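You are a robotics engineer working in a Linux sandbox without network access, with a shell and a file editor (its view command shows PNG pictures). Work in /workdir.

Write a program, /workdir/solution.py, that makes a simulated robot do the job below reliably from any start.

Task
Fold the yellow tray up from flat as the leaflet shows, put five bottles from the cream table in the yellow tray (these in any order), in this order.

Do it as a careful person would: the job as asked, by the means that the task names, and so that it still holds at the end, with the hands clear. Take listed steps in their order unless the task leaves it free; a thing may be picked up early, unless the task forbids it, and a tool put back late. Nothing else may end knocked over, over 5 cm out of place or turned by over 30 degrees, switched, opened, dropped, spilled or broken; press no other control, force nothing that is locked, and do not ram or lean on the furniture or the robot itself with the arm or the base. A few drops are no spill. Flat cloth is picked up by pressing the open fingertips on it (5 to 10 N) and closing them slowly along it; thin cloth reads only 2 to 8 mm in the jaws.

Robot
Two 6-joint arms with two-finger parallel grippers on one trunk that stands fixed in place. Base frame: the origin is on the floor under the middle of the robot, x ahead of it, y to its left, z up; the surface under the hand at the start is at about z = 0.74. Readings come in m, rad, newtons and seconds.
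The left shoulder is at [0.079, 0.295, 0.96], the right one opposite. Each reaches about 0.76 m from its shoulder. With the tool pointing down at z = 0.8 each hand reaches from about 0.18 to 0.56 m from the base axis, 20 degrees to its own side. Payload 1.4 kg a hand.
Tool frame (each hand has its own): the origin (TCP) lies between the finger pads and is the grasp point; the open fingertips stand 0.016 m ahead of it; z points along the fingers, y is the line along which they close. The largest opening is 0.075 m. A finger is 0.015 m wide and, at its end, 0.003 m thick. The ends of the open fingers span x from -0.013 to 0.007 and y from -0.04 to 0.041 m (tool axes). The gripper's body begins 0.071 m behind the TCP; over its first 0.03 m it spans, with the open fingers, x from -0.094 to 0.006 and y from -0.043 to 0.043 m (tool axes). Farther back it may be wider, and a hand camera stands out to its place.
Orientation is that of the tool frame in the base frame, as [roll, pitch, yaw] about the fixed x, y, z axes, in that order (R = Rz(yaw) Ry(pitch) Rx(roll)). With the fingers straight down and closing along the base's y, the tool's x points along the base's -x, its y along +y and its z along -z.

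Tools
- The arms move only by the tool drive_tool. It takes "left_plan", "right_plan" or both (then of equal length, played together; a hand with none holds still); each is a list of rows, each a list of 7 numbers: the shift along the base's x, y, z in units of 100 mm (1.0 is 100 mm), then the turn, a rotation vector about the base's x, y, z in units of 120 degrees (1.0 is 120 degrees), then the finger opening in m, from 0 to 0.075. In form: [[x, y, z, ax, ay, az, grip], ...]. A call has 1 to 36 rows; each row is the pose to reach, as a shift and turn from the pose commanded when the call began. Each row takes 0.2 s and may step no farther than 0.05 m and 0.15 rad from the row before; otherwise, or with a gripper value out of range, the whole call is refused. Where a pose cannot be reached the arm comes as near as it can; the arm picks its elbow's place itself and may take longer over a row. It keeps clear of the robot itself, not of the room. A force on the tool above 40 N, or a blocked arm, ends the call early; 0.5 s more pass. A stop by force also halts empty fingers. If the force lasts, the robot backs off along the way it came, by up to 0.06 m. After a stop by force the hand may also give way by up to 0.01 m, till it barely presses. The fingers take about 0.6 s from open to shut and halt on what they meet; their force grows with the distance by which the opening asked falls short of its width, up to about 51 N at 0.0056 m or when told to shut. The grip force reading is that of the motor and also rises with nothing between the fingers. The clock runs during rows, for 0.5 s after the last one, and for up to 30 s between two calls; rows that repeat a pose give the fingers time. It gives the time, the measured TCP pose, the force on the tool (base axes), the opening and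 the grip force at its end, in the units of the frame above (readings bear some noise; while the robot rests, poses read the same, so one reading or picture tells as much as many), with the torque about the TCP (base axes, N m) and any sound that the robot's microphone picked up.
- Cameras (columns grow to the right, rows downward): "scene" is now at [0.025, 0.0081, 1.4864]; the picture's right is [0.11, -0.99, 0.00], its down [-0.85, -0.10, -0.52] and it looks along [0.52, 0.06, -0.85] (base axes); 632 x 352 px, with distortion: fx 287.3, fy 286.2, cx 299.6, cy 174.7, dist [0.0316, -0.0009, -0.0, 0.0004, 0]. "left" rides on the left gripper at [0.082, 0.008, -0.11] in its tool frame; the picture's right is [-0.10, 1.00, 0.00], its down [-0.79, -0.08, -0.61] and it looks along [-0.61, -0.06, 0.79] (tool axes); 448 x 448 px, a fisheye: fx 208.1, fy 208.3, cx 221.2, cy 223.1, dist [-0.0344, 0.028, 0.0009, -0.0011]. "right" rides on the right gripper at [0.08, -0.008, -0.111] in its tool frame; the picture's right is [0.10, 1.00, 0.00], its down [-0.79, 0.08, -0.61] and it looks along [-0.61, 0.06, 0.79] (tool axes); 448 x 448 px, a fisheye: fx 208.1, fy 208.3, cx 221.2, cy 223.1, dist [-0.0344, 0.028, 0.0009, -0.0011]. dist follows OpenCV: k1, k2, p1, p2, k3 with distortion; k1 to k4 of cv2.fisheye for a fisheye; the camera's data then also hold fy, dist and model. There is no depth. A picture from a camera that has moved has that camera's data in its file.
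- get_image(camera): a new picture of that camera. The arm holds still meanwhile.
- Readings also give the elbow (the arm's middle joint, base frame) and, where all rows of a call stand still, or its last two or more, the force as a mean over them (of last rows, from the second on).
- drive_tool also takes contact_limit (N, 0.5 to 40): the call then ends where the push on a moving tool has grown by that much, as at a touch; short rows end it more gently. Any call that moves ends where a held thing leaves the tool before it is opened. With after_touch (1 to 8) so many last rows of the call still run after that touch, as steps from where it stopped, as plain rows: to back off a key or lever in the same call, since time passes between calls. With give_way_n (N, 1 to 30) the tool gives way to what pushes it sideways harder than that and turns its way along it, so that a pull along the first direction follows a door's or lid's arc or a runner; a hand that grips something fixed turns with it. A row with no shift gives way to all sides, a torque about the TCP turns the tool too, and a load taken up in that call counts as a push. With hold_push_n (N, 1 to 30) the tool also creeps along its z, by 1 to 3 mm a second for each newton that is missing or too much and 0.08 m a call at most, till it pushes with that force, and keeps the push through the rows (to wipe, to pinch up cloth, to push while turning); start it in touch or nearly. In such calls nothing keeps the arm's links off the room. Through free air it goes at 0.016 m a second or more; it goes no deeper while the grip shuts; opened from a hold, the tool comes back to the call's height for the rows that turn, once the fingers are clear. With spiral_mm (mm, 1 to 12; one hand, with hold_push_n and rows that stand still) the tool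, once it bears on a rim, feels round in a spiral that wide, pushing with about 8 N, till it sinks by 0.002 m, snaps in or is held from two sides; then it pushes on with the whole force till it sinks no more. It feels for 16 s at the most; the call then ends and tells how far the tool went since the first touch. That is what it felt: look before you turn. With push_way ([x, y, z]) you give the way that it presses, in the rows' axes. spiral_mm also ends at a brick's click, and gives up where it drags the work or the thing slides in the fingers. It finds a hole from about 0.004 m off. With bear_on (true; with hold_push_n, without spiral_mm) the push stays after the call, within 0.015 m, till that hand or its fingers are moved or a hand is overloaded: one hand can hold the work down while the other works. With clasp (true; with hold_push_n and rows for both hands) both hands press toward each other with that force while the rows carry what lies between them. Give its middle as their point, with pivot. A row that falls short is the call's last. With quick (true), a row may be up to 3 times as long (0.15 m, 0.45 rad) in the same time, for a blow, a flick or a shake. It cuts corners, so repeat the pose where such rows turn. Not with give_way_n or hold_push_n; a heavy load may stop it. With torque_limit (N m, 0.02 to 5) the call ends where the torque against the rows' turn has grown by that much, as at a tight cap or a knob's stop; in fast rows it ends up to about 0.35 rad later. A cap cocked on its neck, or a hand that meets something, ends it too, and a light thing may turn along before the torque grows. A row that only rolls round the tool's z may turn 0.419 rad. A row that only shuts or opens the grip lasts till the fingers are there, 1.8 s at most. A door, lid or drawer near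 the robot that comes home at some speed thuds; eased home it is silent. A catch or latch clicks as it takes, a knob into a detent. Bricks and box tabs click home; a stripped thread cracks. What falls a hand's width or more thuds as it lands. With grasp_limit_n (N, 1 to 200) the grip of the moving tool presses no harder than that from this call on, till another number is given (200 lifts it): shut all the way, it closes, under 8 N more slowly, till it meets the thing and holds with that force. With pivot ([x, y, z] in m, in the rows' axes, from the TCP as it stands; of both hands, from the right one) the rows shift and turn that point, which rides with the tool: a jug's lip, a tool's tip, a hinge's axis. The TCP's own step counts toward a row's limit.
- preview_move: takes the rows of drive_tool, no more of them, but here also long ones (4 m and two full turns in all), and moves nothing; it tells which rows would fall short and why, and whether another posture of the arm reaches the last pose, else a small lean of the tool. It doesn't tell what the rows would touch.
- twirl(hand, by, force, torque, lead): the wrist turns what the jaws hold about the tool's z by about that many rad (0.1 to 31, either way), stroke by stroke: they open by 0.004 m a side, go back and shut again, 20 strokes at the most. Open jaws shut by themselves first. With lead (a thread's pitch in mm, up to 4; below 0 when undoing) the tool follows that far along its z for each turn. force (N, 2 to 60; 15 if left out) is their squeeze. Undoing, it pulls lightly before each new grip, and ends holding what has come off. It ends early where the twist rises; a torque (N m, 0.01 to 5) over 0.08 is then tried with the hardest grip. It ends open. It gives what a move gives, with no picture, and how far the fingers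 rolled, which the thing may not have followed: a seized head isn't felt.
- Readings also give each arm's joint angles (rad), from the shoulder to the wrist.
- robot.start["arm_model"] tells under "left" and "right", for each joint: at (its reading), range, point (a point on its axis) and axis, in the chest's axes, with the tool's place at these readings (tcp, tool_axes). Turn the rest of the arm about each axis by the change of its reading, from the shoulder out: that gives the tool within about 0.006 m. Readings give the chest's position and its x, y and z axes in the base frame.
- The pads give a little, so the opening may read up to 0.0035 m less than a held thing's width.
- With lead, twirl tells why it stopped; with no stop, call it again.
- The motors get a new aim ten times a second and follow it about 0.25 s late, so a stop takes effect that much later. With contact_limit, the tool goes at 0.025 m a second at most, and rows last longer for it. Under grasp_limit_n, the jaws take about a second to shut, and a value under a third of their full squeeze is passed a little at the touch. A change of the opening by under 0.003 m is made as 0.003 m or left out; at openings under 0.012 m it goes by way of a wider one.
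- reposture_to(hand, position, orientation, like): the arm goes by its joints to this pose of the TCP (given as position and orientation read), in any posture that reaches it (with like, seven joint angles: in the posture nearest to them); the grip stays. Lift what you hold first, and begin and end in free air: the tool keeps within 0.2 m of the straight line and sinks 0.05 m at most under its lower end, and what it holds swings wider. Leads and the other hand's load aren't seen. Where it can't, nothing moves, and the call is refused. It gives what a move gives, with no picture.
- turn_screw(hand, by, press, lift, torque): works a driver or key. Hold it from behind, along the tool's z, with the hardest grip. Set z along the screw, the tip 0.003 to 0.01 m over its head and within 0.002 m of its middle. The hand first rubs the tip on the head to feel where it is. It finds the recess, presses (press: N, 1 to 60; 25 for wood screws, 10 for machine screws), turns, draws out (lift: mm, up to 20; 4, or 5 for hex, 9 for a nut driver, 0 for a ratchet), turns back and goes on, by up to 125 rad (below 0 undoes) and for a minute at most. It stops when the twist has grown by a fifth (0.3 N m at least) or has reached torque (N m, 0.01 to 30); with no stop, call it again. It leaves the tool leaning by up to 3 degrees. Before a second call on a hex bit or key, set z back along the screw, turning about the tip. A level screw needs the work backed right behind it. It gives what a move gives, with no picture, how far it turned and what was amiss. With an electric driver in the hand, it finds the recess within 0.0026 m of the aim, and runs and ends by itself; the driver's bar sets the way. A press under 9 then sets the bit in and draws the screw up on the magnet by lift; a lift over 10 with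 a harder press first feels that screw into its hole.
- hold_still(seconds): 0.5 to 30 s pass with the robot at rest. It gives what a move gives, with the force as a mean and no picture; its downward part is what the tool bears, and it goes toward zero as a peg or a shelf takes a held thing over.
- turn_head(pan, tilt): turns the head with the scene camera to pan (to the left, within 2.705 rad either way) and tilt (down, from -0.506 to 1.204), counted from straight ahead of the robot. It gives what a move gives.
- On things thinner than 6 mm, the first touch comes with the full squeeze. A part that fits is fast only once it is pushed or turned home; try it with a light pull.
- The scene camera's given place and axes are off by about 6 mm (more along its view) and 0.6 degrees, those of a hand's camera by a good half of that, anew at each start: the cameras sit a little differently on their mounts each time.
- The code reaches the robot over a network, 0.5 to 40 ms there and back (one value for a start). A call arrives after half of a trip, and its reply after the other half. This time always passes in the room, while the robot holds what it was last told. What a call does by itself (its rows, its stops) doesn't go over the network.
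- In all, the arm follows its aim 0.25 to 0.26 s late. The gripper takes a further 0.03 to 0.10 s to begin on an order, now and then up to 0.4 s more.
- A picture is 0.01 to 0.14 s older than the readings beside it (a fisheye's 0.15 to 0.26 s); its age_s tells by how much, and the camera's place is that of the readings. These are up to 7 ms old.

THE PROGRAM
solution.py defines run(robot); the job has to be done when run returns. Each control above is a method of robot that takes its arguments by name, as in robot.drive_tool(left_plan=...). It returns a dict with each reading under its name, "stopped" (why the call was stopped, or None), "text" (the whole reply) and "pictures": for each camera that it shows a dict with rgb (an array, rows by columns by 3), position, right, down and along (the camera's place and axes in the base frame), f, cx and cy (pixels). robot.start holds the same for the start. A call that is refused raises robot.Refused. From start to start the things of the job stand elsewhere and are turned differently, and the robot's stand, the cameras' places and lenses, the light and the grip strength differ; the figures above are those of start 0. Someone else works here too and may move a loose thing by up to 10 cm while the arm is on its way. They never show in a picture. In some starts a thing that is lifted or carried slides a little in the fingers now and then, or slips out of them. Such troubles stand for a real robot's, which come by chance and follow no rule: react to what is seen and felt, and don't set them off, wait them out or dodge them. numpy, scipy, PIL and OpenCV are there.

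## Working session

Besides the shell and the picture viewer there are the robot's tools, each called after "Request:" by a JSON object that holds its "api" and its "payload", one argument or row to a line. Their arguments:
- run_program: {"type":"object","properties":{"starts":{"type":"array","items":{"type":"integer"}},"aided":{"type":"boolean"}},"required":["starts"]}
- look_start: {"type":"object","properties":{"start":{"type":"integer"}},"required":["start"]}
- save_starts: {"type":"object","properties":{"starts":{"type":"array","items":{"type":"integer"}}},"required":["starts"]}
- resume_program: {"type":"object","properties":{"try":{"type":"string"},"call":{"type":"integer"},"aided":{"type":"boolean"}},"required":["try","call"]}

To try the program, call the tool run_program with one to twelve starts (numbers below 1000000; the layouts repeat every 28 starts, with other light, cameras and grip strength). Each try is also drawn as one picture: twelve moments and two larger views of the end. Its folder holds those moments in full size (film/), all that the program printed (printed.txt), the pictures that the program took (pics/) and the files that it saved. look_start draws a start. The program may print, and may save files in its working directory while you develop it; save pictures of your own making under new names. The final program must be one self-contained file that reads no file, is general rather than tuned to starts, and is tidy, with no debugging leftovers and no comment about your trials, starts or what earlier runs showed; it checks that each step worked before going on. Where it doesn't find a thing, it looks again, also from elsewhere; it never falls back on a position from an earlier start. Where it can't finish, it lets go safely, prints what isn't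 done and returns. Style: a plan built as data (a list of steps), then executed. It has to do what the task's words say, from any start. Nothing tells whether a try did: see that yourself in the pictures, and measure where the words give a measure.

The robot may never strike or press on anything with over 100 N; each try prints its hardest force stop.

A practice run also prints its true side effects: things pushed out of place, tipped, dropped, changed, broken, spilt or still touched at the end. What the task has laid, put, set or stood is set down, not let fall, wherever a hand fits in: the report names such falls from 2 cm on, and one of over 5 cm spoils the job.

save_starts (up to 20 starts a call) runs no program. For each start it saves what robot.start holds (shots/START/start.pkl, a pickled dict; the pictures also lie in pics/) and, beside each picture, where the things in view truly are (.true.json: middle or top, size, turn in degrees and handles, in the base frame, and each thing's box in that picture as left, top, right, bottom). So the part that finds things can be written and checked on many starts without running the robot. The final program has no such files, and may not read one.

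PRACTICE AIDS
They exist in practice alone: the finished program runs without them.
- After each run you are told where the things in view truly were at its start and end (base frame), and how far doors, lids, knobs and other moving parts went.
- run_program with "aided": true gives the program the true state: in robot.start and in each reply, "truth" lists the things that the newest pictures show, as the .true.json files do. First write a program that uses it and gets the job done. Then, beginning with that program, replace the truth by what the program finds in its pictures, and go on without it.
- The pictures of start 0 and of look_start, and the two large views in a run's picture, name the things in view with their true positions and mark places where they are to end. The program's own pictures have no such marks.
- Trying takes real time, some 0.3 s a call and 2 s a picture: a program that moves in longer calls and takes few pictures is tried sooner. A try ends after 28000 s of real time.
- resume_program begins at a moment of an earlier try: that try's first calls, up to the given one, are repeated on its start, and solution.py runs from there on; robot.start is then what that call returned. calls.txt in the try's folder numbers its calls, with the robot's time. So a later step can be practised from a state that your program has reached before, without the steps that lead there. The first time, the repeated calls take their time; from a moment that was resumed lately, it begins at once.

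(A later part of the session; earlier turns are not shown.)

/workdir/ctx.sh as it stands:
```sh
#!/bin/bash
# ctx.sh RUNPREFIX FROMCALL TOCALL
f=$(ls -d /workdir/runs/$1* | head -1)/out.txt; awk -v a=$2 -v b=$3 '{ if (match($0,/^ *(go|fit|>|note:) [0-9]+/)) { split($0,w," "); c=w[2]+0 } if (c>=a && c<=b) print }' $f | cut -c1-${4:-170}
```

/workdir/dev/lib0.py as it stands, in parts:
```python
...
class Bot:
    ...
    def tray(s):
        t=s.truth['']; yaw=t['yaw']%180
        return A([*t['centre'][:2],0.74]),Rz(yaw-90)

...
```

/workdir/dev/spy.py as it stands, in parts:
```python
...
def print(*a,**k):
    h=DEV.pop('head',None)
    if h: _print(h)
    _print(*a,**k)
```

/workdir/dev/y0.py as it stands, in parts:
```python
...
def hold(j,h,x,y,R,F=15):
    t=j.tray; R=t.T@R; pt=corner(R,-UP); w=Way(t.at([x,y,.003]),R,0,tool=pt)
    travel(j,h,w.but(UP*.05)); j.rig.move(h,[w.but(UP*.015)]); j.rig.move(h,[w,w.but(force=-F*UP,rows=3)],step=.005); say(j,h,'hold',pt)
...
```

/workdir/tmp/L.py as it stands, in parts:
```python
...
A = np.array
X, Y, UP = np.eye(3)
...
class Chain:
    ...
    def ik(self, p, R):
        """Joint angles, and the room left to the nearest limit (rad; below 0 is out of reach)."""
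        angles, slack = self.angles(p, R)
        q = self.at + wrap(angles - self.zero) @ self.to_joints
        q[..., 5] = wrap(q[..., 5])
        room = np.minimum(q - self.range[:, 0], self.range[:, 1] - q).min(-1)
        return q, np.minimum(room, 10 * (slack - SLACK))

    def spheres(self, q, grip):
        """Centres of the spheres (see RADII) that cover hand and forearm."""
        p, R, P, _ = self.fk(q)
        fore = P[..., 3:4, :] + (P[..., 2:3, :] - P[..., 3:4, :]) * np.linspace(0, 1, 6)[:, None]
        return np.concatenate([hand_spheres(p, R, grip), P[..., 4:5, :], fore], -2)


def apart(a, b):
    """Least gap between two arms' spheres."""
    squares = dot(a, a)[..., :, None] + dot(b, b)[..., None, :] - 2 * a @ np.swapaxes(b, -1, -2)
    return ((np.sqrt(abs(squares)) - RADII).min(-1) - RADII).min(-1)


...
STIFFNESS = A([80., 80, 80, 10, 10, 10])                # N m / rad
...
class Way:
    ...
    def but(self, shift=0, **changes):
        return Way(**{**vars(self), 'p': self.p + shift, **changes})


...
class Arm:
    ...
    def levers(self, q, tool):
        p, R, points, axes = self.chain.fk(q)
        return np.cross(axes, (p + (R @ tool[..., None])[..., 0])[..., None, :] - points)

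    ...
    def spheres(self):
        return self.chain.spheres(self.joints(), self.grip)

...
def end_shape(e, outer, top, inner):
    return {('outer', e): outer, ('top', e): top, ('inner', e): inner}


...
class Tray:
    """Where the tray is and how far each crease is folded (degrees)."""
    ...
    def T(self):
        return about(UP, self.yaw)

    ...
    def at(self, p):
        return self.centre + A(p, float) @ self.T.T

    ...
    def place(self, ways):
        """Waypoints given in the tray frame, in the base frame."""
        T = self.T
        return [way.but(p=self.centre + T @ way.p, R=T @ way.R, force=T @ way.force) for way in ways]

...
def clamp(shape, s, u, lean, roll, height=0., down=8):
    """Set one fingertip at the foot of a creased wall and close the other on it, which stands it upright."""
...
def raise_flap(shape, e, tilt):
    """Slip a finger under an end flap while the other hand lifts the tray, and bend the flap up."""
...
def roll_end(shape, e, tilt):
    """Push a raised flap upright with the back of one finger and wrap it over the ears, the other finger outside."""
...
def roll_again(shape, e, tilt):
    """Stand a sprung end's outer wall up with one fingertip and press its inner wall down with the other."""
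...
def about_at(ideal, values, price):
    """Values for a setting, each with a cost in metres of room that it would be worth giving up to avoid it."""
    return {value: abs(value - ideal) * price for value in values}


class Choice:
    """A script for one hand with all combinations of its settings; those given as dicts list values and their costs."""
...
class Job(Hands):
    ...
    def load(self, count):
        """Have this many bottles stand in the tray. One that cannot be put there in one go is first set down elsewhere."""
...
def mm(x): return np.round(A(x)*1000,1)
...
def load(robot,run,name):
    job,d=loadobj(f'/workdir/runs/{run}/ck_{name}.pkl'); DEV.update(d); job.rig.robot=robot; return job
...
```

```bash
cd /workdir; sed -i 's/x/x/' dev/rolls.py; python3 dev/rolls.py '091_*' '092_*' '084_*' 2>&1 | cut -c1-170; ls runs/091_start*/out.txt | head -3; cat dev/u.py | head -40; grep -n "CHECKPOINT" runs/094_start41/out.txt
```

```text
084_start10 top 140 + w80 e(88, 87) tilt10 t99 sq(76, 104, 80) n5 c1 || - w88 e(86, 88) tilt10 t100 sq(70, 110, 88) n5 c0 || - w88 e(86, 90) tilt10 t61 sqNone n0 c0 || - 
084_start11 top 140 + w80 e(89, 88) tilt10 t98 sq(70, 110, 80) n5 c0 || - w88 e(88, 88) tilt10 t99 sq(70, 110, 88) n3 c0 || - w88 e(88, 89) tilt10 t58 sqNone n0 c0 || - w
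084_start12 top 140 + w80 e(87, 87) tilt10 t99 sq(70, 110, 80) n5 c1 || - w88 e(87, 88) tilt10 t100 sq(70, 110, 88) n3 c0 || - w88 e(87, 90) tilt10 t56 sqNone n0 c0 || - 
084_start13 top 140 + w80 e(88, 88) tilt10 t98 sq(71, 110, 80) n5 c0 || - w88 e(86, 86) tilt20 t100 sq(71, 109, 88) n5 c1
084_start15 top 140 + w78 e(87, 87) tilt10 t99 sq(67, 113, 78) n5 c0 || + w78 e(86, 87) tilt10 t55 sqNone n0 c0 || + w81 e(87, 87) tilt10 t57 sq(57, 60, 81) n2 c0 || + w8
084_start16 top 140 + w79 e(88, 88) tilt10 t98 sq(69, 111, 79) n6 c0 || + w81 e(88, 88) tilt10 t54 sq(54, 61, 81) n2 c0 || + w81 e(94, 88) tilt10 t49 sq(49, 57, 81) n2 c0
084_start17 top 140 + w78 e(86, 87) tilt10 t93 sq(68, 112, 78) n4 c0 || - w88 e(87, 87) tilt30 t100 sq(71, 110, 88) n5 c0 || - w88 e(89, 90) tilt10 t56 sqNone n0 c0 || - 
084_start18 top 140 + w77 e(87, 87) tilt10 t58 sq(70, 110, 77) n5 c0 || + w81 e(89, 87) tilt10 t54 sq(75, 106, 79) n4 c0 || + w75 e(96, 99) tilt10 t78 sq(78, 100, 75) n6 
084_start20 top 140 + w78 e(88, 88) tilt10 t100 sq(76, 104, 78) n5 c1 || - w88 e(87, 88) tilt30 t99 sqNone n0 c0 || - w88 e(87, 88) tilt20 t59 sqNone n0 c0 || - w88 e(85,
084_start21 top 140 + w80 e(86, 87) tilt20 t99 sq(68, 112, 80) n4 c0 || + w80 e(90, 87) tilt10 t53 sqNone n0 c0 || + w82 e(90, 90) tilt10 t49 sq(49, 56, 82) n2 c0 || + w8
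084_start22 top 140 + w80 e(87, 88) tilt10 t99 sq(71, 109, 80) n5 c0 || - w88 e(87, 87) tilt10 t99 sq(69, 111, 88) n3 c0 || - w88 e(87, 88) tilt10 t58 sqNone n0 c0 || - w
084_start23 top 140 + w77 e(88, 87) tilt10 t54 sq(60, 120, 77) n5 c0 || + w77 e(88, 88) tilt10 t33 sq(26, 62, 80) n4 c0 || + w78 e(88, 88) tilt10 t32 sq(32, 74, 78) n3 c0
091_start24 top 143 + w79 e(87, 86) tilt10 t86 sq(68, 112, 79) n1 c1 || - w88 e(88, 88) tilt20 t99 sqNone n0 c1
091_start27 top 143 
091_start28 top 140 + w81 e(85, 87) tilt10 t99 sq(73, 108, 81) n1 c1
091_start29 top 140 + w78 e(88, 87) tilt10 t99 sq(69, 111, 78) n1 c1 || - w88 e(88, 88) tilt10 t100 sq(70, 111, 88) n2 c0
091_start30 top 140 + w80 e(88, 88) tilt20 t99 sq(70, 110, 80) n1 c1
091_start31 top 140 + w79 e(88, 87) tilt10 t99 sq(70, 110, 79) n1 c1 || - w88 e(87, 87) tilt10 t99 sq(72, 109, 88) n1 c1
091_start32 top 140 + w78 e(86, 86) tilt10 t98 sq(68, 112, 78) n1 c1 || - w88 e(88, 88) tilt10 t100 sq(71, 109, 88) n1 c0
091_start33 top 140 + w80 e(88, 88) tilt10 t95 sq(70, 111, 80) n1 c1 || - w88 e(87, 86) tilt10 t99 sq(70, 110, 88) n1 c1
091_start34 top 143 + w82 e(86, 87) tilt10 t99 sq(70, 110, 82) n1 c1
091_start35 top 140 + w78 e(88, 87) tilt0.0 t98 sq(74, 106, 78) n1 c1 || - w88 e(88, 88) tilt10 t99 sq(71, 109, 88) n1 c1
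091_start47 top 140 + w79 e(88, 87) tilt10 t99 sq(72, 108, 79) n1 c1 || - w88 e(88, 87) tilt10 t99 sq(71, 109, 88) n2 c1
091_start54 top 140 
092_start20 top 140 + w80 e(88, 86) tilt20 t98 sq(70, 110, 80) n1 c1 || - w88 e(86, 87) tilt10 t99 sq(71, 109, 88) n1 c1
092_start23 top 140 + w76 e(89, 86) tilt10 t49 sq(57, 122, 76) n2 c0
092_start31 top 140 + w78 e(88, 87) tilt10 t98 sq(70, 111, 78) n1 c1 || - w88 e(87, 87) tilt10 t99 sq(70, 110, 88) n1 c1
092_start36 top 140 + w80 e(86, 88) tilt10 t98 sq(70, 110, 80) n1 c1 || - w88 e(87, 88) tilt10 t99 sq(69, 111, 88) n2 c0
092_start37 top 140 + w80 e(87, 87) tilt10 t100 sq(72, 108, 80) n1 c1 || - w88 e(87, 87) tilt10 t98 sq(70, 110, 88) n1 c1
092_start38 top 140 + w80 e(87, 88) tilt10 t98 sq(69, 111, 80) n1 c1 || - w88 e(86, 88) tilt10 t99 sq(70, 110, 88) n2 c0
092_start39 top 140 + w80 e(87, 87) tilt10 t99 sq(73, 108, 80) n1 c1 || - w88 e(86, 88) tilt10 t100 sq(68, 112, 88) n1 c1
runs/091_start24/out.txt
runs/091_start27/out.txt
runs/091_start28/out.txt
import sys,pickle,json,glob,os
exec(open('/workdir/tmp/L.py').read())
def lay(n):
    st=pickle.load(open(f'/workdir/shots/{n}/start.pkl','rb')); th={}
    for f in glob.glob(f'/workdir/shots/{n}/pics/*.true.json'):
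        d=json.load(open(f)); d=d if isinstance(d,list) else d['things']
        for t in d: th[(t['name'],tuple(np.round(t['centre'],2)) if t['name']=='bottle' else 0)]=t
    t=th['yellow tray',0]; tray=Tray([*t['centre'][:2],.74],t['yaw']%180-90)
    return st,tray,A([t['centre'] for k,t in th.items() if k[0]=='bottle']),th
def tile(ims,cols,sc=1):
    while len(ims)%cols: ims.append(ims[0]*0)
    im=np.vstack([np.hstack(ims[i:i+cols]) for i in range(0,len(ims),cols)]); cv2.imwrite('/workdir/tmp/m.png',cv2.resize(im,None,fx=sc,fy=sc,interpolation=cv2.INTER_AREA))
def topview(cam,room,tray,b=()):
    m=Map([.15,tray.centre[1]-.47],[.9,tray.centre[1]+.47],.74,.003); px=cam.project(m.points).astype(np.float32)
    im=cv2.remap(cam.rgb,px[...,0],px[...,1],cv2.INTER_LINEAR)[:,:,::-1].copy(); f=lambda p:tuple(int(v) for v in ((A(p[:2])-m.low)/m.cell)[::-1])
    cv2.rectangle(im,f([room.near,room.right]),f([1,room.left]),(255,0,0),1)
    R,lo,hi=room.leaflet; cv2.polylines(im,[A([f(R@A(p)) for p in((lo[0],lo[1]),(lo[0],hi[1]),(hi[0],hi[1]),(hi[0],lo[1]))])],True,(0,0,255),1)
    for p in b: cv2.circle(im,f(p),2,(255,0,255),-1)
    for o in room.bottles: cv2.circle(im,f(o.middle),7,(0,255,0) if o.standing else (0,0,255),1)
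    return im[::-1,::-1].copy()
def get(f):
    d=loadobj(f); d['cams']=[fat(c) for c in d['cams']]; return d
def overlay(cam,tray,r=3,dots=True):
    im=cam.rgb[:,:,::-1].copy(); k=1; o=0
    if not cam.fisheye:
        x0,y0=np.clip(cam.project(tray.centre).astype(int)-100,0,[432,152]); im=cv2.resize(im[y0:y0+200,x0:x0+200],(448,448),interpolation=cv2.INTER_CUBIC); k=448/200; o=A([x0,y0])-.5+.5/k
    e=Edges(cam,tray.frames(),r)
    if dots:
        for p,f,off in zip(e.pixels,e.found,e.off): cv2.circle(im,tuple(((p-o)*k*16).astype(int).tolist()),16,(255,0,0) if f and abs(off)<1.5 else (0,0,255),-1,shift=4)
    return im
class Fake:
    def __init__(s,st): s.start=st
def runs(pat='*'): return sorted(glob.glob(f'/workdir/runs/{pat}'),key=lambda s:(int(os.path.basename(s).split('_')[0]),s))
4:CHECKPOINT 0 call 36
29:CHECKPOINT 1 call 64
77:CHECKPOINT 2 call 125
132:CHECKPOINT 4 call 195
139:CHECKPOINT 5 call 201
155:CHECKPOINT 6 call 224
162:CHECKPOINT 7 call 230
170:CHECKPOINT 8 call 239
```

View /workdir/runs/094_start41/film.png

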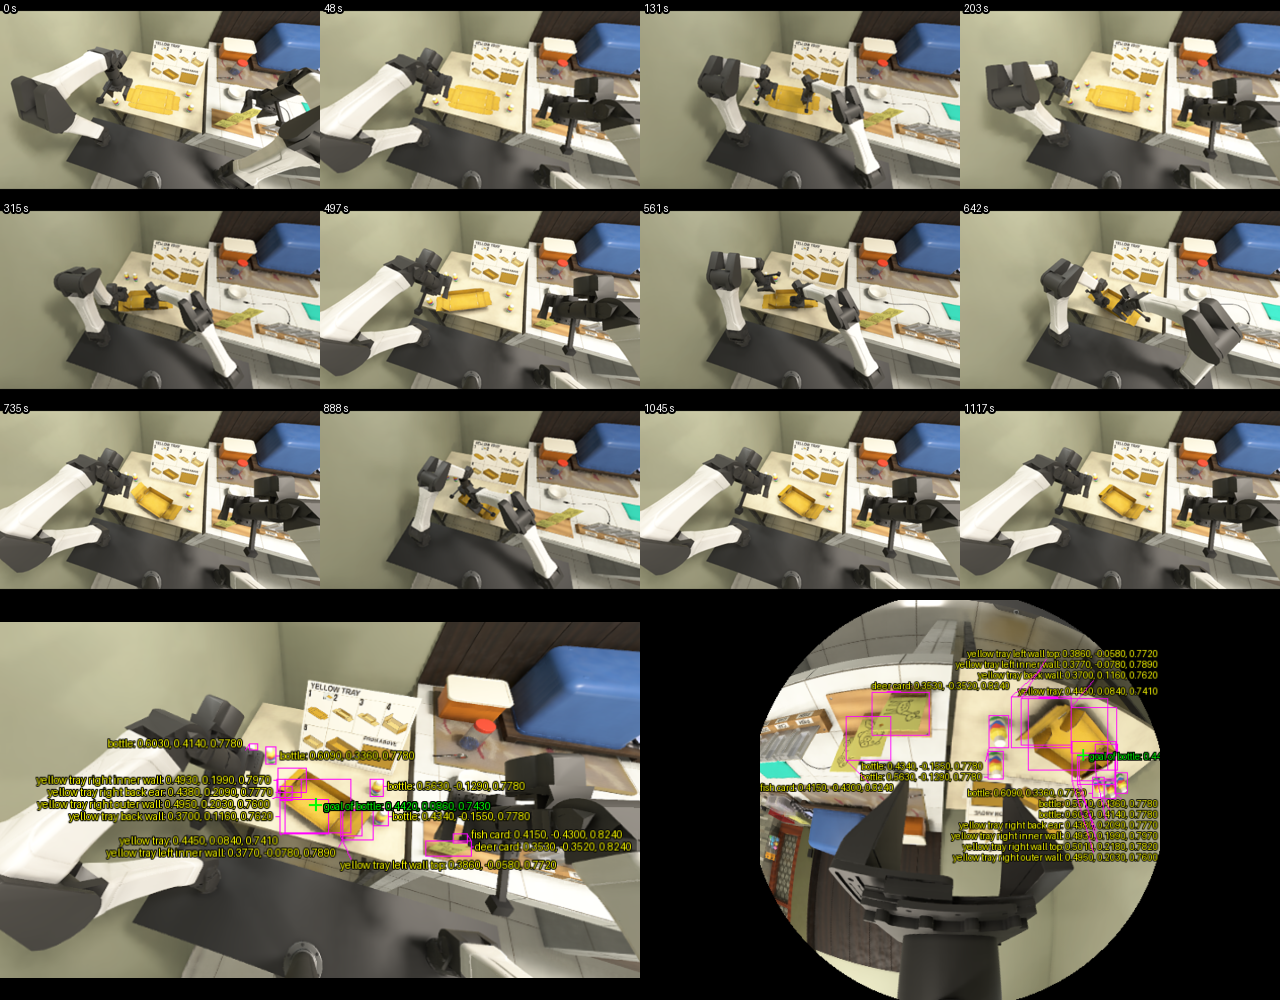

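```bash
cd /workdir; cat > dev/q30.py <<'E'
exec(open('/workdir/dev/u.py').read())
class R:
    class Refused(Exception): pass
j=load(R(),'094_start62','2'); ch=j.arms['left'].chain
print(j.tray.centre,j.tray.yaw,j.hold.setting, j.room.near, j.room.left); print(ch.range.T)
shape={**j.tray.angles,('ear',-1,1):0}
for top in (140,146,152,158):
  c=Choice('left',overfold,shape,s=1,e=1,lean=about_at(0,range(-40,41,10),0),top=top,depth=.02)
  print('top',top,'own',mm(c.own))
  for x,y,yaw in ((.39,.14,19),(.43,.14,19),(.47,.14,19),(.43,.14,-10),(.47,.14,-10),(.43,.05,0),(.5,.1,0),(.55,.1,0)):
    t=Tray([x,y,.74],yaw,shape); q,room=ch.ik(t.at(c.p),t.T@c.R)
    r=np.minimum(q-ch.range[:,0],ch.range[:,1]-q).min(1)
    hs=Choice('right',clamp,shape,**j.hold.setting); hq=j.arms['right'].chain.ik(t.at(hs.p[0,-1]),t.T@hs.R[0,-1])[0]; sp=j.arms['right'].chain.spheres(hq,0)
    gap=apart(ch.spheres(q,c.grip),sp).min(1)
    print((x,y,yaw),' '.join('%4d/j%d/%3d'%(a*100,b,g*1000) for a,b,g in zip(room.min(1),r.argmin(1),gap)))
E
python3 dev/q30.py
```

```text
[0.3831 0.1381 0.74  ] 18.778330496528596 {'s': -1, 'u': np.float64(-0.068), 'lean': 20, 'roll': 90} 0.2875953396750116 0.48275054102000137
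[[-2.5831 -1.5359  0.0349 -1.5359  0.0349 -2.0595]
 [ 3.0194  2.0595  3.0543  1.5359  3.1067  2.0595]]
top 140 own [-21.9  -8.5   1.4   5.8   3.6  -2.6  -3.8  -2.9 -18.4]
(0.39, 0.14, 19)   19/j3/102   11/j3/ 76   10/j3/ 49   17/j2/ 23   11/j5/ -1   -3/j5/-14  -25/j5/ -1  -54/j5/-17  -89/j5/-45
(0.43, 0.14, 19)   33/j3/102   28/j3/ 76   29/j3/ 49   22/j5/ 23   12/j5/ -1    0/j5/-14  -17/j5/ -1  -43/j5/-14  -76/j5/-46
(0.47, 0.14, 19)   40/j5/102   34/j5/ 76   29/j5/ 49   22/j5/ 23   13/j5/ -1    2/j5/-14  -12/j5/ -1  -34/j5/-11  -66/j5/-46
(0.43, 0.14, -10)  -22/j3/102   -2/j3/ 76   10/j3/ 49   19/j3/ 23   25/j3/ -1   27/j3/-14   25/j3/ -1   19/j3/ 10    8/j3/-22
(0.47, 0.14, -10)  -54/j3/102  -40/j3/ 76  -28/j3/ 49  -19/j3/ 23  -12/j3/ -1   -9/j3/-14  -10/j3/ -1  -13/j3/ 11  -20/j3/-22
(0.43, 0.05, 0)   50/j3/102   45/j5/ 76   39/j5/ 49   32/j5/ 23   25/j5/ -1   15/j5/-14    3/j3/ -1  -29/j3/ -3  -39/j5/-42
(0.5, 0.1, 0)  -19/j3/102  -13/j3/ 76  -11/j3/ 49  -13/j3/ 23  -18/j3/ -1  -26/j3/-14  -37/j3/ -1  -52/j3/  6  -69/j3/-30
(0.55, 0.1, 0)  -68/j3/102  -62/j3/ 76  -60/j3/ 49  -62/j3/ 23  -67/j3/ -1  -74/j3/-14  -85/j3/ -1  -98/j3/-12 -113/j3/-27
top 146 own [-27.  -15.4  -7.   -3.1  -2.6 -12.  -17.6 -18.  -19. ]
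(0.39, 0.14, 19)   -3/j3/101  -14/j3/ 74  -19/j3/ 48  -12/j3/ 23    7/j3/  0   -4/j5/-12  -26/j5/  0  -59/j5/-20 -100/j5/-49
(0.43, 0.14, 19)   12/j3/101    4/j3/ 74    3/j3/ 48   10/j3/ 23   12/j5/  0    0/j5/-12  -17/j5/  0  -45/j5/-18  -85/j5/-50
(0.47, 0.14, 19)   26/j3/101   21/j3/ 74   21/j3/ 48   22/j5/ 23   13/j5/  0    2/j5/-12  -12/j5/  0  -35/j5/-15  -72/j5/-48
(0.43, 0.14, -10)  -22/j3/101   -2/j3/ 74   10/j3/ 48   19/j3/ 23   25/j3/  0   27/j3/-12   25/j3/  0   19/j3/ 10    8/j3/-24
(0.47, 0.14, -10)  -54/j3/101  -40/j3/ 74  -28/j3/ 48  -19/j3/ 23  -12/j3/  0   -9/j3/-12  -10/j3/  0  -13/j3/ 11  -20/j3/-24
(0.43, 0.05, 0)   46/j3/101   38/j3/ 74   34/j3/ 48   32/j5/ 23   25/j5/  0   15/j5/-12    3/j3/  0  -29/j3/ -8  -40/j5/-42
(0.5, 0.1, 0)  -19/j3/101  -13/j3/ 74  -11/j3/ 48  -13/j3/ 23  -18/j3/  0  -26/j3/-12  -37/j3/  0  -52/j3/  1  -69/j3/-33
(0.55, 0.1, 0)  -68/j3/101  -62/j3/ 74  -60/j3/ 48  -62/j3/ 23  -67/j3/  0  -74/j3/-12  -85/j3/  0  -98/j3/-12 -113/j3/-31
top 152 own [-32.2 -22.4 -15.4 -17.2 -17.7 -16.3 -24.5 -28.  -27.7]
(0.39, 0.14, 19)  -25/j3/102  -39/j3/ 75  -46/j3/ 49  -42/j3/ 23  -23/j3/ -1   -3/j5/-14  -25/j5/ -1  -64/j5/-25 -102/j5/-45
(0.43, 0.14, 19)   -8/j3/102  -17/j3/ 75  -21/j3/ 49  -16/j3/ 23   -1/j3/ -1    0/j5/-14  -17/j5/ -1  -46/j5/-21  -94/j5/-47
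(0.47, 0.14, 19)    7/j3/102    0/j3/ 75   -1/j3/ 49    3/j3/ 23   13/j5/ -1    2/j5/-14  -12/j5/ -1  -34/j5/-17  -78/j5/-47
(0.43, 0.14, -10)  -22/j3/102   -2/j3/ 75   10/j3/ 49   19/j3/ 23   21/j3/ -1   16/j3/-14   16/j3/ -1   19/j3/  7    8/j3/-25
(0.47, 0.14, -10)  -54/j3/102  -40/j3/ 75  -28/j3/ 49  -19/j3/ 23  -12/j3/ -1   -9/j3/-14  -10/j3/ -1  -13/j3/  8  -20/j3/-23
(0.43, 0.05, 0)   26/j3/102   17/j3/ 75   12/j3/ 49   12/j3/ 23   18/j3/ -1   16/j5/-14    3/j3/ -1  -29/j3/ -7  -40/j5/-43
(0.5, 0.1, 0)  -19/j3/102  -13/j3/ 75  -11/j3/ 49  -13/j3/ 23  -18/j3/ -1  -26/j3/-14  -37/j3/ -1  -52/j3/  0  -69/j3/-33
(0.55, 0.1, 0)  -68/j3/102  -62/j3/ 75  -60/j3/ 49  -62/j3/ 23  -67/j3/ -1  -74/j3/-14  -85/j3/ -1  -98/j3/-12 -113/j3/-31
top 158 own [-37.3 -29.5 -22.8 -29.9 -32.7 -30.6 -31.4 -32.7 -34.6]
(0.39, 0.14, 19)  -45/j3/101  -60/j3/ 75  -68/j3/ 48  -67/j3/ 23  -50/j3/ -1  -17/j3/-14  -26/j5/ -1  -68/j5/-21  -97/j5/-50
(0.43, 0.14, 19)  -27/j3/101  -37/j3/ 75  -43/j3/ 48  -40/j3/ 23  -27/j3/ -1   -2/j3/-14  -17/j5/ -1  -45/j5/-20 -105/j5/-49
(0.47, 0.14, 19)  -10/j3/101  -18/j3/ 75  -22/j3/ 48  -19/j3/ 23   -8/j3/ -1    2/j5/-14  -12/j5/ -1  -35/j5/-17  -83/j5/-46
(0.43, 0.14, -10)  -22/j3/101   -2/j3/ 75   10/j3/ 48    8/j3/ 23   -1/j3/ -1   -7/j3/-14   -7/j3/ -1    0/j3/  7    8/j3/-26
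(0.47, 0.14, -10)  -54/j3/101  -40/j3/ 75  -28/j3/ 48  -19/j3/ 23  -12/j3/ -1   -9/j3/-14  -10/j3/ -1  -13/j3/  8  -20/j3/-25
(0.43, 0.05, 0)    8/j3/101   -1/j3/ 75   -8/j3/ 48  -10/j3/ 23   -5/j3/ -1    6/j3/-14    3/j3/ -1  -29/j3/ -8  -40/j5/-45
(0.5, 0.1, 0)  -19/j3/101  -13/j3/ 75  -11/j3/ 48  -13/j3/ 23  -18/j3/ -1  -26/j3/-14  -37/j3/ -1  -52/j3/  1  -69/j3/-36
(0.55, 0.1, 0)  -68/j3/101  -62/j3/ 75  -60/j3/ 48  -62/j3/ 23  -67/j3/ -1  -74/j3/-14  -85/j3/ -1  -98/j3/-12 -113/j3/-33
```

```bash
cd /workdir; ./ctx.sh 094_start41 160 245 150 | grep -v "^   go.* w 0.0[0-9]* $" | head -70; for s in 40 42 43 44 45 51 55 56 58 82; do echo -n "$s: "; grep -oE "overfold[^m]*m-?[0-9]+|w\+=[0-9]+ e\+\+=[-0-9]+ \| [0-9]+|^   go.* w\+=[0-9]+|left roll_end" runs/094_start$s/out.txt | sed 's/   go.* w+=//; s/overfold {.lean.: //; s/, .top.://; s/w+=/est/; s/ e++=[-0-9]* | /\//' | tr '\n' ' ' | sed 's/left roll_end.*//' | cut -c20-; echo; done
```

```text
  fit 161 OK [[85, 76]] moved [-0.5  1.4] 0.1  | 
   go 163 lag [ 3.2  4.8 -7. ] f [-1.3  0.2  0.6] w 0.0023 w+=91 e++=1
!! TROUBLE 3 call 163 the left hand cannot reach that far | w+=90 e++=10 w-=90 e-+=36 | w+=91 w-=92 e++=1 e-+=30 e+-=-1
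  fit 170 OK [[149, 137], [170, 151], [125, 102]] moved [12.6  1.7] 0.6 w+=82 e++=11 | 83 11
  bottles [[0.58, -0.13], [0.45, -0.16], [0.63, 0.34], [0.35, 0.44], [0.63, 0.42]]
## 4 turn in the far left ear t=497.2
  place (0.44 0.20 23) -> (0.45 0.15 18) margin 5
 > 170 left carry {'hold': [-3.21, 30.0, 0.068], 'goal': [0.208, 0.172, 0.0, 0.068], 'heading': 0.0} m8 [0.346 0.44 ] 
   go 173 lag [-3.9  0.6 -1.5] f [-0.3 -0.1  1.3] w 0.069 w+=83 w-=55 e++=11
 > 178 right clamp {'u': -0.068, 'lean': 20, 'roll': 90} m5
  fit 180 OK [[130, 106]] moved [1.8 0.8] -0.2  | 
   go 182 lag [-10.4   1.9  -2.4] f [ 0.4 -0.8 -4.4] w 0.0021 w-=92
  fit 186 OK [[78, 74], [110, 108]] moved [7.  2.3] -0.4  | w-=89
  fit 189 OK [[73, 70], [111, 111]] moved [ 7.5 -0. ] -0.5  | 
 > 189 left fold_ear {'lean': 15, 'roll': 90} m8
  fit 191 OK [[61, 45]] moved [-3.7  3. ] 0.1  | 
   go 192 lag [-3.4  4.  -2. ] f [ 0.3 -0.6  0.6] w 0.0737 e++=135
   go 193 lag [-1.6  1.  -3. ] f [-0.1  0.3  1.1] w 0.075 w+=81 e++=88
  fit 195 OK [[109, 84], [83, 80]] moved [3.4 0.1] 0.0 e++=92 | 88
CHECKPOINT 4 call 195
## 5 turn in the near left ear t=560.4
 > 195 left fold_ear {'lean': 15, 'roll': 90} m8
  fit 197 OK [[61, 60]] moved [1.9 0.6] 0.5  | 
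   go 198 lag [-0.1  2.4 -0.2] f [-0.2 -0.3  0.9] w 0.0747 e-+=134
   go 199 lag [0.4 2.  1. ] f [ 0.4 -1.  -1.4] w 0.0747 e-+=86
  fit 201 OK [[93, 69], [50, 49]] moved [-2.7 -0.4] -0.4 e-+=92 | 86
CHECKPOINT 5 call 201
## 6 turn in the far right ear t=573.4
  fit 207 OK [[156, 146], [149, 132], [119, 109]] moved [ 8.9 -0.2] 0.2  | w-=55
  bottles [[0.45, -0.16], [0.58, -0.13], [0.63, 0.34], [0.57, 0.44], [0.62, 0.41]]
  place (0.46 0.16 18) -> (0.43 0.12 -18) margin 7
 > 207 left clamp {'u': 0.068, 'lean': -20, 'roll': -90} m7
  fit 209 OK [[175, 117]] moved [-0.3  2.7] 0.1  | 
   go 211 lag [-12.1   3.3  -1.1] f [ 1.3 -0.2 -9.6] w 0.0027 w-=92
  fit 215 OK [[109, 103], [109, 94]] moved [10.2 -1.2] 0.5  | w-=88
  fit 218 OK [[111, 107], [96, 84]] moved [-1.8 -4.1] -0.9  | 
 > 218 right fold_ear {'lean': 15, 'roll': 90} m8
  fit 220 OK [[82, 69]] moved [-2.4 -1.6] 0.4  | 
   go 221 lag [ 0.8 -7.  -1.1] f [-0.3  1.1  0.3] w 0.075 w+=88 e+-=130
   go 222 lag [-0.1 -2.4 -4.1] f [-0.  -0.1  1.3] w 0.075 e+-=87
  fit 224 OK [[104, 70], [86, 81]] moved [2.1 1.8] -0.7 e+-=88 | 87
CHECKPOINT 6 call 224
## 7 turn in the near right ear t=628.2
 > 224 right fold_ear {'lean': 25, 'roll': 90} m8
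  fit 226 OK [[92, 75]] moved [-0.9 -1. ] 0.4  | w+=79
   go 227 lag [ 0.7 -3.4 -0.2] f [-0.1  0.6 -0.5] w 0.075 e--=128
   go 228 lag [-0.8 -2.3 -1.6] f [-0.4 -0.6  1.9] w 0.075 e--=86
  fit 230 OK [[114, 86], [44, 43]] moved [-0.6  0.9] -0.5 e--=92 | 86
CHECKPOINT 7 call 230
## 8 lift the right flap t=642.0
 > 230 right raise_flap {'tilt': 10} m8
  fit 232 OK [[139, 108]] moved [-0.9 -0.9] 0.0  | 
   go 235 lag [4.4 1.4 1.4] f [-0.5  3.1  0.1] w 0.075 w-=75 o-=9 t-=6 i-=5
   go 237 lag [-0.2 -0.1  0.1] f [ 0.1  0.2 -0.6] w 0.075 w-=88 o-=40 t-=1 i-=1
  fit 239 OK [[138, 104], [85, 83]] moved [-2.4  1.1] 0.6 o-=42 | 40
CHECKPOINT 8 call 239
## 9 lift the left flap t=662.5
  fit 245 OK [[155, 144], [139, 123], [112, 103]] moved [11.4 -1.4] -2.9  | w-=55
  bottles [[0.57, 0.44], [0.57, -0.13], [0.62, 0.34], [0.62, 0.41], [0.45, -0.16]]
  place (0.43 0.11 -22) -> (0.43 0.11 -22) margin 8
 > 245 right clamp {'u': -0.068, 'lean': 10, 'roll': 90} m8
40: st43/30 -10 140} m5 88 137 82 est80/82 -10 140} m4 88 est78/82 -10 140} m8 89 est79/82 -10 140} m8 88 139 80 est79/80 -10 140} m7 88 est80/83 -10 140} m8 88 139 82 est82/82 87 87 

42: est38/54 -10 140} m8 90 139 83 est81/83 -10 140} m8 90 132 82 est80/82 88 88 80 

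43: t26/54 est38/54 -10 140} m8 89 138 83 est82/83 88 

44: 6/0 0.0 140} m7 91 140 83 est81/83 0.0 140} m7 90 est80/83 -10 143} m0 91 est81/83 -10 143} m0 91 est81/83 79 82 83 

45: 26 90 est46/90 -10 140} m7 87 139 83 est82/83 89 87 

51: est46/90 -10 140} m7 91 139 82 est81/82 -10 140} m8 90 138 83 est83/83 81 85 

55: 12 est22/12 23 est41/23 -10 140} m7 90 139 83 est82/83 81 87 81 

56: st42/28 -10 140} m8 89 137 82 est80/82 -10 140} m8 90 est80/82 -10 140} m8 90 139 82 est80/82 -10 140} m8 90 est81/82 -10 140} m8 90 139 82 est81/82 -10 140} m8 90 est81/83 89 80 87 

58: st34/22 37 est46/37 -10 140} m6 90 140 83 est82/83 80 88 

82: 5/0 0.0 140} m7 90 140 84 est82/84 89 88 80 
```

```bash
cd /workdir; awk '/left roll_end/{p=1} p{print; n++} n>28{exit}' runs/093_*/out.txt | cut -c1-130; grep -n "def on_flap" -A4 runs/093_*/solution.py; echo; awk '/left roll_end/{p=1} p{print; n++} n>24{exit}' runs/092_start23/out.txt | cut -c1-130
```

```text
 > 276 left roll_end {'tilt': 10} m8
  fit 278 OK [[62, 48]] moved [ 0.  -0.9] -0.0  | 
   go 279 lag [0.1 0.8 1.1] f [-0.  -0.   0.4] w 0.01 
   go 280 lag [-1.6  0.8 -3.2] f [-0.1  0.1  0.8] w 0.01 o+=42
   go 281 lag [-0.6  0.3 -1.2] f [-0.1 -0.1  0.4] w 0.019 o+=54
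   go 282 lag [-0.8  2.5 -2.2] f [-0.  -0.5  0.6] w 0.0308 o+=64
   go 283 lag [-0.6  1.3 -2.1] f [-0.1 -0.7  1. ] w 0.0432 e-+=89 o+=76 t+=3
   go 284 lag [ 0.1  2.1 -0.4] f [ 0.  -1.1  0.7] w 0.055 o+=89 i+=3
   go 285 lag [0.5 2.6 0.7] f [ 0.2 -1.7 -0.8] w 0.0224 e++=91 o+=90 t+=7 i+=5
   go 286 lag [0.7 3.3 3.7] f [ 0.4 -2.4 -1.9] w 0.028 t+=12 i+=9
   go 287 lag [0.9 0.7 4.5] f [ 0.6 -2.7 -3.3] w 0.0308 e++=92 e-+=92 t+=20 i+=12
   go 288 lag [ 0.9 -1.4  2. ] f [ 0.5 -2.4 -3.3] w 0.0352 e++=94 t+=34
   go 289 lag [ 0.6 -1.4  1.8] f [ 0.6 -2.3 -3.9] w 0.0378 t+=42
   go 290 lag [ 0.9 -2.1  1.1] f [ 0.3 -1.9 -3.6] w 0.0408 e++=98 t+=49 i+=14
   go 291 lag [0.7 0.  3.6] f [ 0.4 -1.8 -4.5] w 0.0436 e-+=94 i+=16
   go 292 lag [0.8 0.4 4.2] f [ 0.6 -1.9 -5.7] w 0.0462 i+=27
   go 293 lag [ 0.2 -0.7  0.6] f [ 0.4 -1.8 -4.8] w 0.0462 t+=51 i+=41
   go 294 lag [0.2 0.8 4.3] f [ 0.8 -2.  -6. ] w 0.049 e-+=98 i+=45
   go 295 lag [-0.4 -5.  -7. ] f [-0.2 -1.  -1.1] w 0.052 e++=94 e-+=92 t+=53 i+=69
   go 296 lag [-1.2 -5.2 -0.2] f [-0.3 -0.1  0.2] w 0.0492 e-+=90
   go 297 lag [-1.  -3.2  5.3] f [ 0.2  0.4 -1.9] w 0.0388 e++=92 i+=73
   go 298 lag [0.3 3.4 7.6] f [ 1.  -0.3 -5. ] w 0.0256 i+=92
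   go 299 lag [0.3 2.  6.3] f [ 0.5 -0.3 -2.1] w 0.0342 
   go 300 lag [0.7 1.  4.9] f [ 0.5  0.1 -2.7] w 0.0084 e++=90 t+=58 i+=121
   go 301 lag [-5.1  0.6 -9.9] f [-0.3 -0.1  3.8] w 0.0134 t+=56 i+=119
   go 302 lag [ -4.6  -0.1 -10.2] f [-0.3 -0.1  3.7] w 0.0084 i+=122
   go 303 lag [ -4.7  -1.1 -10.2] f [-0.3  0.2  3.6] w 0.0128 i+=120
   go 304 lag [-0.9 -0.1 -0.4] f [0.  0.3 0.1] w 0.03 e++=88 e-+=87 o+=52 t+=32 i+=71
  fit 306 OK [[96, 88], [39, 33]] moved [-0.3 -0.4] 0.0 o+=47 | 52
1083:def on_flap(e, angle):
1084-    """Where a fingertip lies on a flap that is wrapped this far over the ears, and the end's shape by then.
1085-
1086-    At first it presses near the ridge, so that the ridge's outer crease bends before its inner one."""
1087-    top, lever = min(.8 * angle, 98), np.interp(angle, [0, 30, 100, 135], [.035, .024, .024, .035])

 > 276 left roll_end {'tilt': 10} m8
  fit 278 OK [[61, 49]] moved [-0.8 -0.6] -0.1  | 
   go 279 lag [-0.4  1.1  2.1] f [ 0.3 -0.3 -0.4] w 0.01 
   go 280 lag [-2.2  0.8 -3.8] f [ 0.2 -0.2  0.3] w 0.01 
   go 281 lag [-0.9  0.8 -2.5] f [ 0.3 -0.4  0.1] w 0.019 o+=54
   go 282 lag [-0.1  0.3 -2.3] f [-0.  -0.2  1.2] w 0.0308 o+=65
   go 283 lag [-0.2  3.  -0.8] f [ 0.3 -1.1 -0.6] w 0.0432 e-+=88 o+=75 t+=3
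   go 284 lag [ 0.7  0.9 -1.5] f [ 0.3 -1.3 -0.8] w 0.055 o+=90 i+=3
   go 285 lag [ 0.5  3.7 -3.8] f [ 0.  -1.7  0.1] w 0.0236 e++=91 t+=7 i+=5
   go 286 lag [ 0.8  5.9 -2.5] f [-0.2 -2.6  1.4] w 0.03 e-+=90 t+=10 i+=8
   go 287 lag [0.2 6.2 0.5] f [-0.1 -3.6  1.2] w 0.0364 e-+=95 t+=15 i+=12
   go 288 lag [ 0.3 -3.3  4.4] f [-0.1 -3.2  1.1] w 0.0426 e++=94 e-+=99 t+=31
   go 289 lag [ 0.3 -4.7  5.9] f [ 0.2 -2.6 -1.2] w 0.048 t+=40
   go 290 lag [ 1.4 -6.3  5. ] f [ 0.2 -1.6 -2.8] w 0.052 e++=98 t+=49
   go 291 lag [ 0.6 -5.8  4.6] f [ 0.3 -0.7 -3.6] w 0.0548 i+=23
   go 292 lag [ 0.3 -5.9  0.3] f [-0.1  0.4 -2.3] w 0.058 e-+=92 t+=47 i+=38
   go 293 lag [ 0.1 -4.7  1.3] f [-0.3  1.2 -1.7] w 0.0582 e++=96 e-+=90 i+=48
   go 294 lag [ 0.3 -2.4  3.9] f [-0.1  1.6 -2.5] w 0.0582 t+=43 i+=56
   go 295 lag [ 0.3 -0.2  1.1] f [-0.1  1.7 -3. ] w 0.0552 e++=90 o+=87 i+=73
   go 296 lag [0.7 2.1 2.6] f [-0.1  1.4 -2.8] w 0.0484 t+=41 i+=83
   go 297 lag [0.7 0.5 4. ] f [-0.2  1.3 -2.6] w 0.038 i+=90
   go 298 lag [0.5 4.4 7.5] f [ 0.3  0.7 -4.6] w 0.0272 e++=92 o+=90 t+=38 i+=103
   go 299 lag [0.8 3.5 4. ] f [ 0.1 -0.7 -0.5] w 0.0326 e++=90 t+=40 i+=107
   go 300 lag [-0.5  1.5  2.5] f [ 0.1 -0.1 -0.3] w 0.0084 t+=57 i+=122
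   go 301 lag [ -4.2  -0.6 -10. ] f [-0.2  0.   3.1] w 0.0136 i+=120
```

```bash
cd /workdir; cat > dev/q31.py <<'E'
exec(open('/workdir/dev/u.py').read())
class R:
    class Refused(Exception): pass
j=load(R(),'094_start41','8'); L,Rr=j.arms['left'],j.arms['right']
shape={**j.tray.angles,('outer',1):42}
def cmd(arm,t,ways):
    ws=t.place(ways); q,room=arm.chain.ik(A([w.tcp for w in ws]),A([w.R for w in ws]))
    tq=(arm.levers(q,A([w.tool for w in ws]))@A([w.force for w in ws])[...,None])[...,0]
    return arm.chain.spheres(q,A([w.grip for w in ws])),arm.chain.spheres(q+tq/STIFFNESS,A([w.grip for w in ws])),room
for x,y,yaw in ((.43,.11,-22),(.43,.11,0),(.45,.15,18),(.38,.05,30)):
  t=Tray([x,y,.74],yaw,shape); print((x,y,yaw))
  for lean in (0,10,20,30,40):
    ph=clamp(shape,-1,-.068,lean,90); w=ph['pinch'][-1].but(force=-12*UP)
    h,hc,room=cmd(Rr,t,[w]); out=[]
    for name,f in (('raise',lambda tl:sum(raise_flap(shape,1,tl).values(),[])),('roll',lambda tl:[w.but(force=A([0,-3.5,-2])) for w in roll_end(shape,1,tl)['push']]),('again',lambda tl:[w.but(force=A([0,-4.5,-2])) for w in roll_again({**shape,**end_shape(1,50,56,62)},1,tl)['push']])):
      for tl in (10,20):
        s,sc,r=cmd(L,t,f(tl)); out.append('%s%d %3d/%3d'%(name,tl,apart(s,h[0]).min()*1000,apart(sc,hc[0]).min()*1000))
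    print('  lean',lean,'room %3d'%(100*cmd(Rr,t,sum(ph.values(),[]))[2].min()),' '.join(out))
E
python3 dev/q31.py; grep -h "clamp" runs/09[124]_*/out.txt | sed 's/.*[0-9] \(left\|right\) clamp/\1/; s/ m-\?[0-9]*$//' | sort | uniq -c | sort -rn; grep -c "meet the other" runs/09[124]_*/out.txt | grep -v ":0"
```

```text
(0.43, 0.11, -22)
  lean 0 room  16 raise10   6/ -1 raise20   2/ -3 roll10  22/  4 roll20  16/ -4 again10  28/  0 again20  19/ -8
  lean 10 room  45 raise10  25/ 21 raise20  22/ 19 roll10  32/ 25 roll20  27/ 19 again10  36/ 22 again20  30/ 15
  lean 20 room  88 raise10  46/ 58 raise20  47/ 58 roll10  50/ 59 roll20  46/ 55 again10  53/ 55 again20  48/ 52
  lean 30 room 120 raise10  64/ 95 raise20  64/ 95 roll10  69/ 92 roll20  64/ 88 again10  72/ 82 again20  66/ 80
  lean 40 room  99 raise10  81/127 raise20  81/127 roll10  85/119 roll20  81/115 again10  88/108 again20  83/105
(0.43, 0.11, 0)
  lean 0 room  40 raise10   9/  2 raise20   7/  1 roll10  21/  4 roll20  17/  0 again10  27/  2 again20  17/ -4
  lean 10 room  61 raise10  28/ 25 raise20  28/ 25 roll10  32/ 26 roll20  27/ 22 again10  36/ 24 again20  29/ 19
  lean 20 room  84 raise10  46/ 62 raise20  47/ 62 roll10  50/ 61 roll20  46/ 58 again10  53/ 58 again20  48/ 55
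  lean 30 room 107 raise10  64/ 94 raise20  64/ 94 roll10  69/ 89 roll20  64/ 84 again10  72/ 82 again20  66/ 81
  lean 40 room 102 raise10  81/117 raise20  81/117 roll10  85/112 roll20  81/107 again10  88/105 again20  83/103
(0.45, 0.15, 18)
  lean 0 room   4 raise10  18/  7 raise20  18/  6 roll10  27/  7 roll20  13/  2 again10  29/  5 again20  12/  0
  lean 10 room  20 raise10  28/ 29 raise20  28/ 29 roll10  32/ 28 roll20  27/ 24 again10  36/ 25 again20  26/ 21
  lean 20 room  41 raise10  46/ 65 raise20  47/ 65 roll10  50/ 62 roll20  46/ 59 again10  53/ 57 again20  48/ 55
  lean 30 room  60 raise10  64/ 90 raise20  64/ 90 roll10  69/ 84 roll20  64/ 79 again10  72/ 77 again20  66/ 76
  lean 40 room  76 raise10  81/109 raise20  81/109 roll10  85/104 roll20  81/ 99 again10  88/ 98 again20  83/ 96
(0.38, 0.05, 30)
  lean 0 room  66 raise10  27/ 15 raise20  28/ 14 roll10  13/ 14 roll20  -2/  9 again10  12/ 10 again20  -3/  2
  lean 10 room  70 raise10  28/ 37 raise20  28/ 35 roll10  28/ 35 roll20  14/ 25 again10  26/ 30 again20  13/ 24
  lean 20 room  65 raise10  47/ 57 raise20  47/ 56 roll10  50/ 53 roll20  46/ 44 again10  53/ 49 again20  47/ 40
  lean 30 room  57 raise10  64/ 73 raise20  64/ 72 roll10  69/ 69 roll20  64/ 62 again10  72/ 65 again20  66/ 57
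  lean 40 room  47 raise10  81/ 92 raise20  81/ 91 roll10  85/ 87 roll20  81/ 81 again10  88/ 83 again20  83/ 76
     60 left {'u': 0.068, 'lean': -20, 'roll': -90}
     37 right {'u': -0.068, 'lean': 20, 'roll': 90}
     28 right {'u': -0.052, 'lean': 20, 'roll': 90}
     18 right {'u': -0.068, 'lean': 10, 'roll': 90}
      5 right {'u': -0.068, 'lean': 30, 'roll': 90}
      2 left {'u': 0.052, 'lean': 0.0, 'roll': -90}
      2 left {'u': 0.052, 'lean': -20, 'roll': -90}
runs/091_start31/out.txt:4
runs/094_start41/out.txt:5
```

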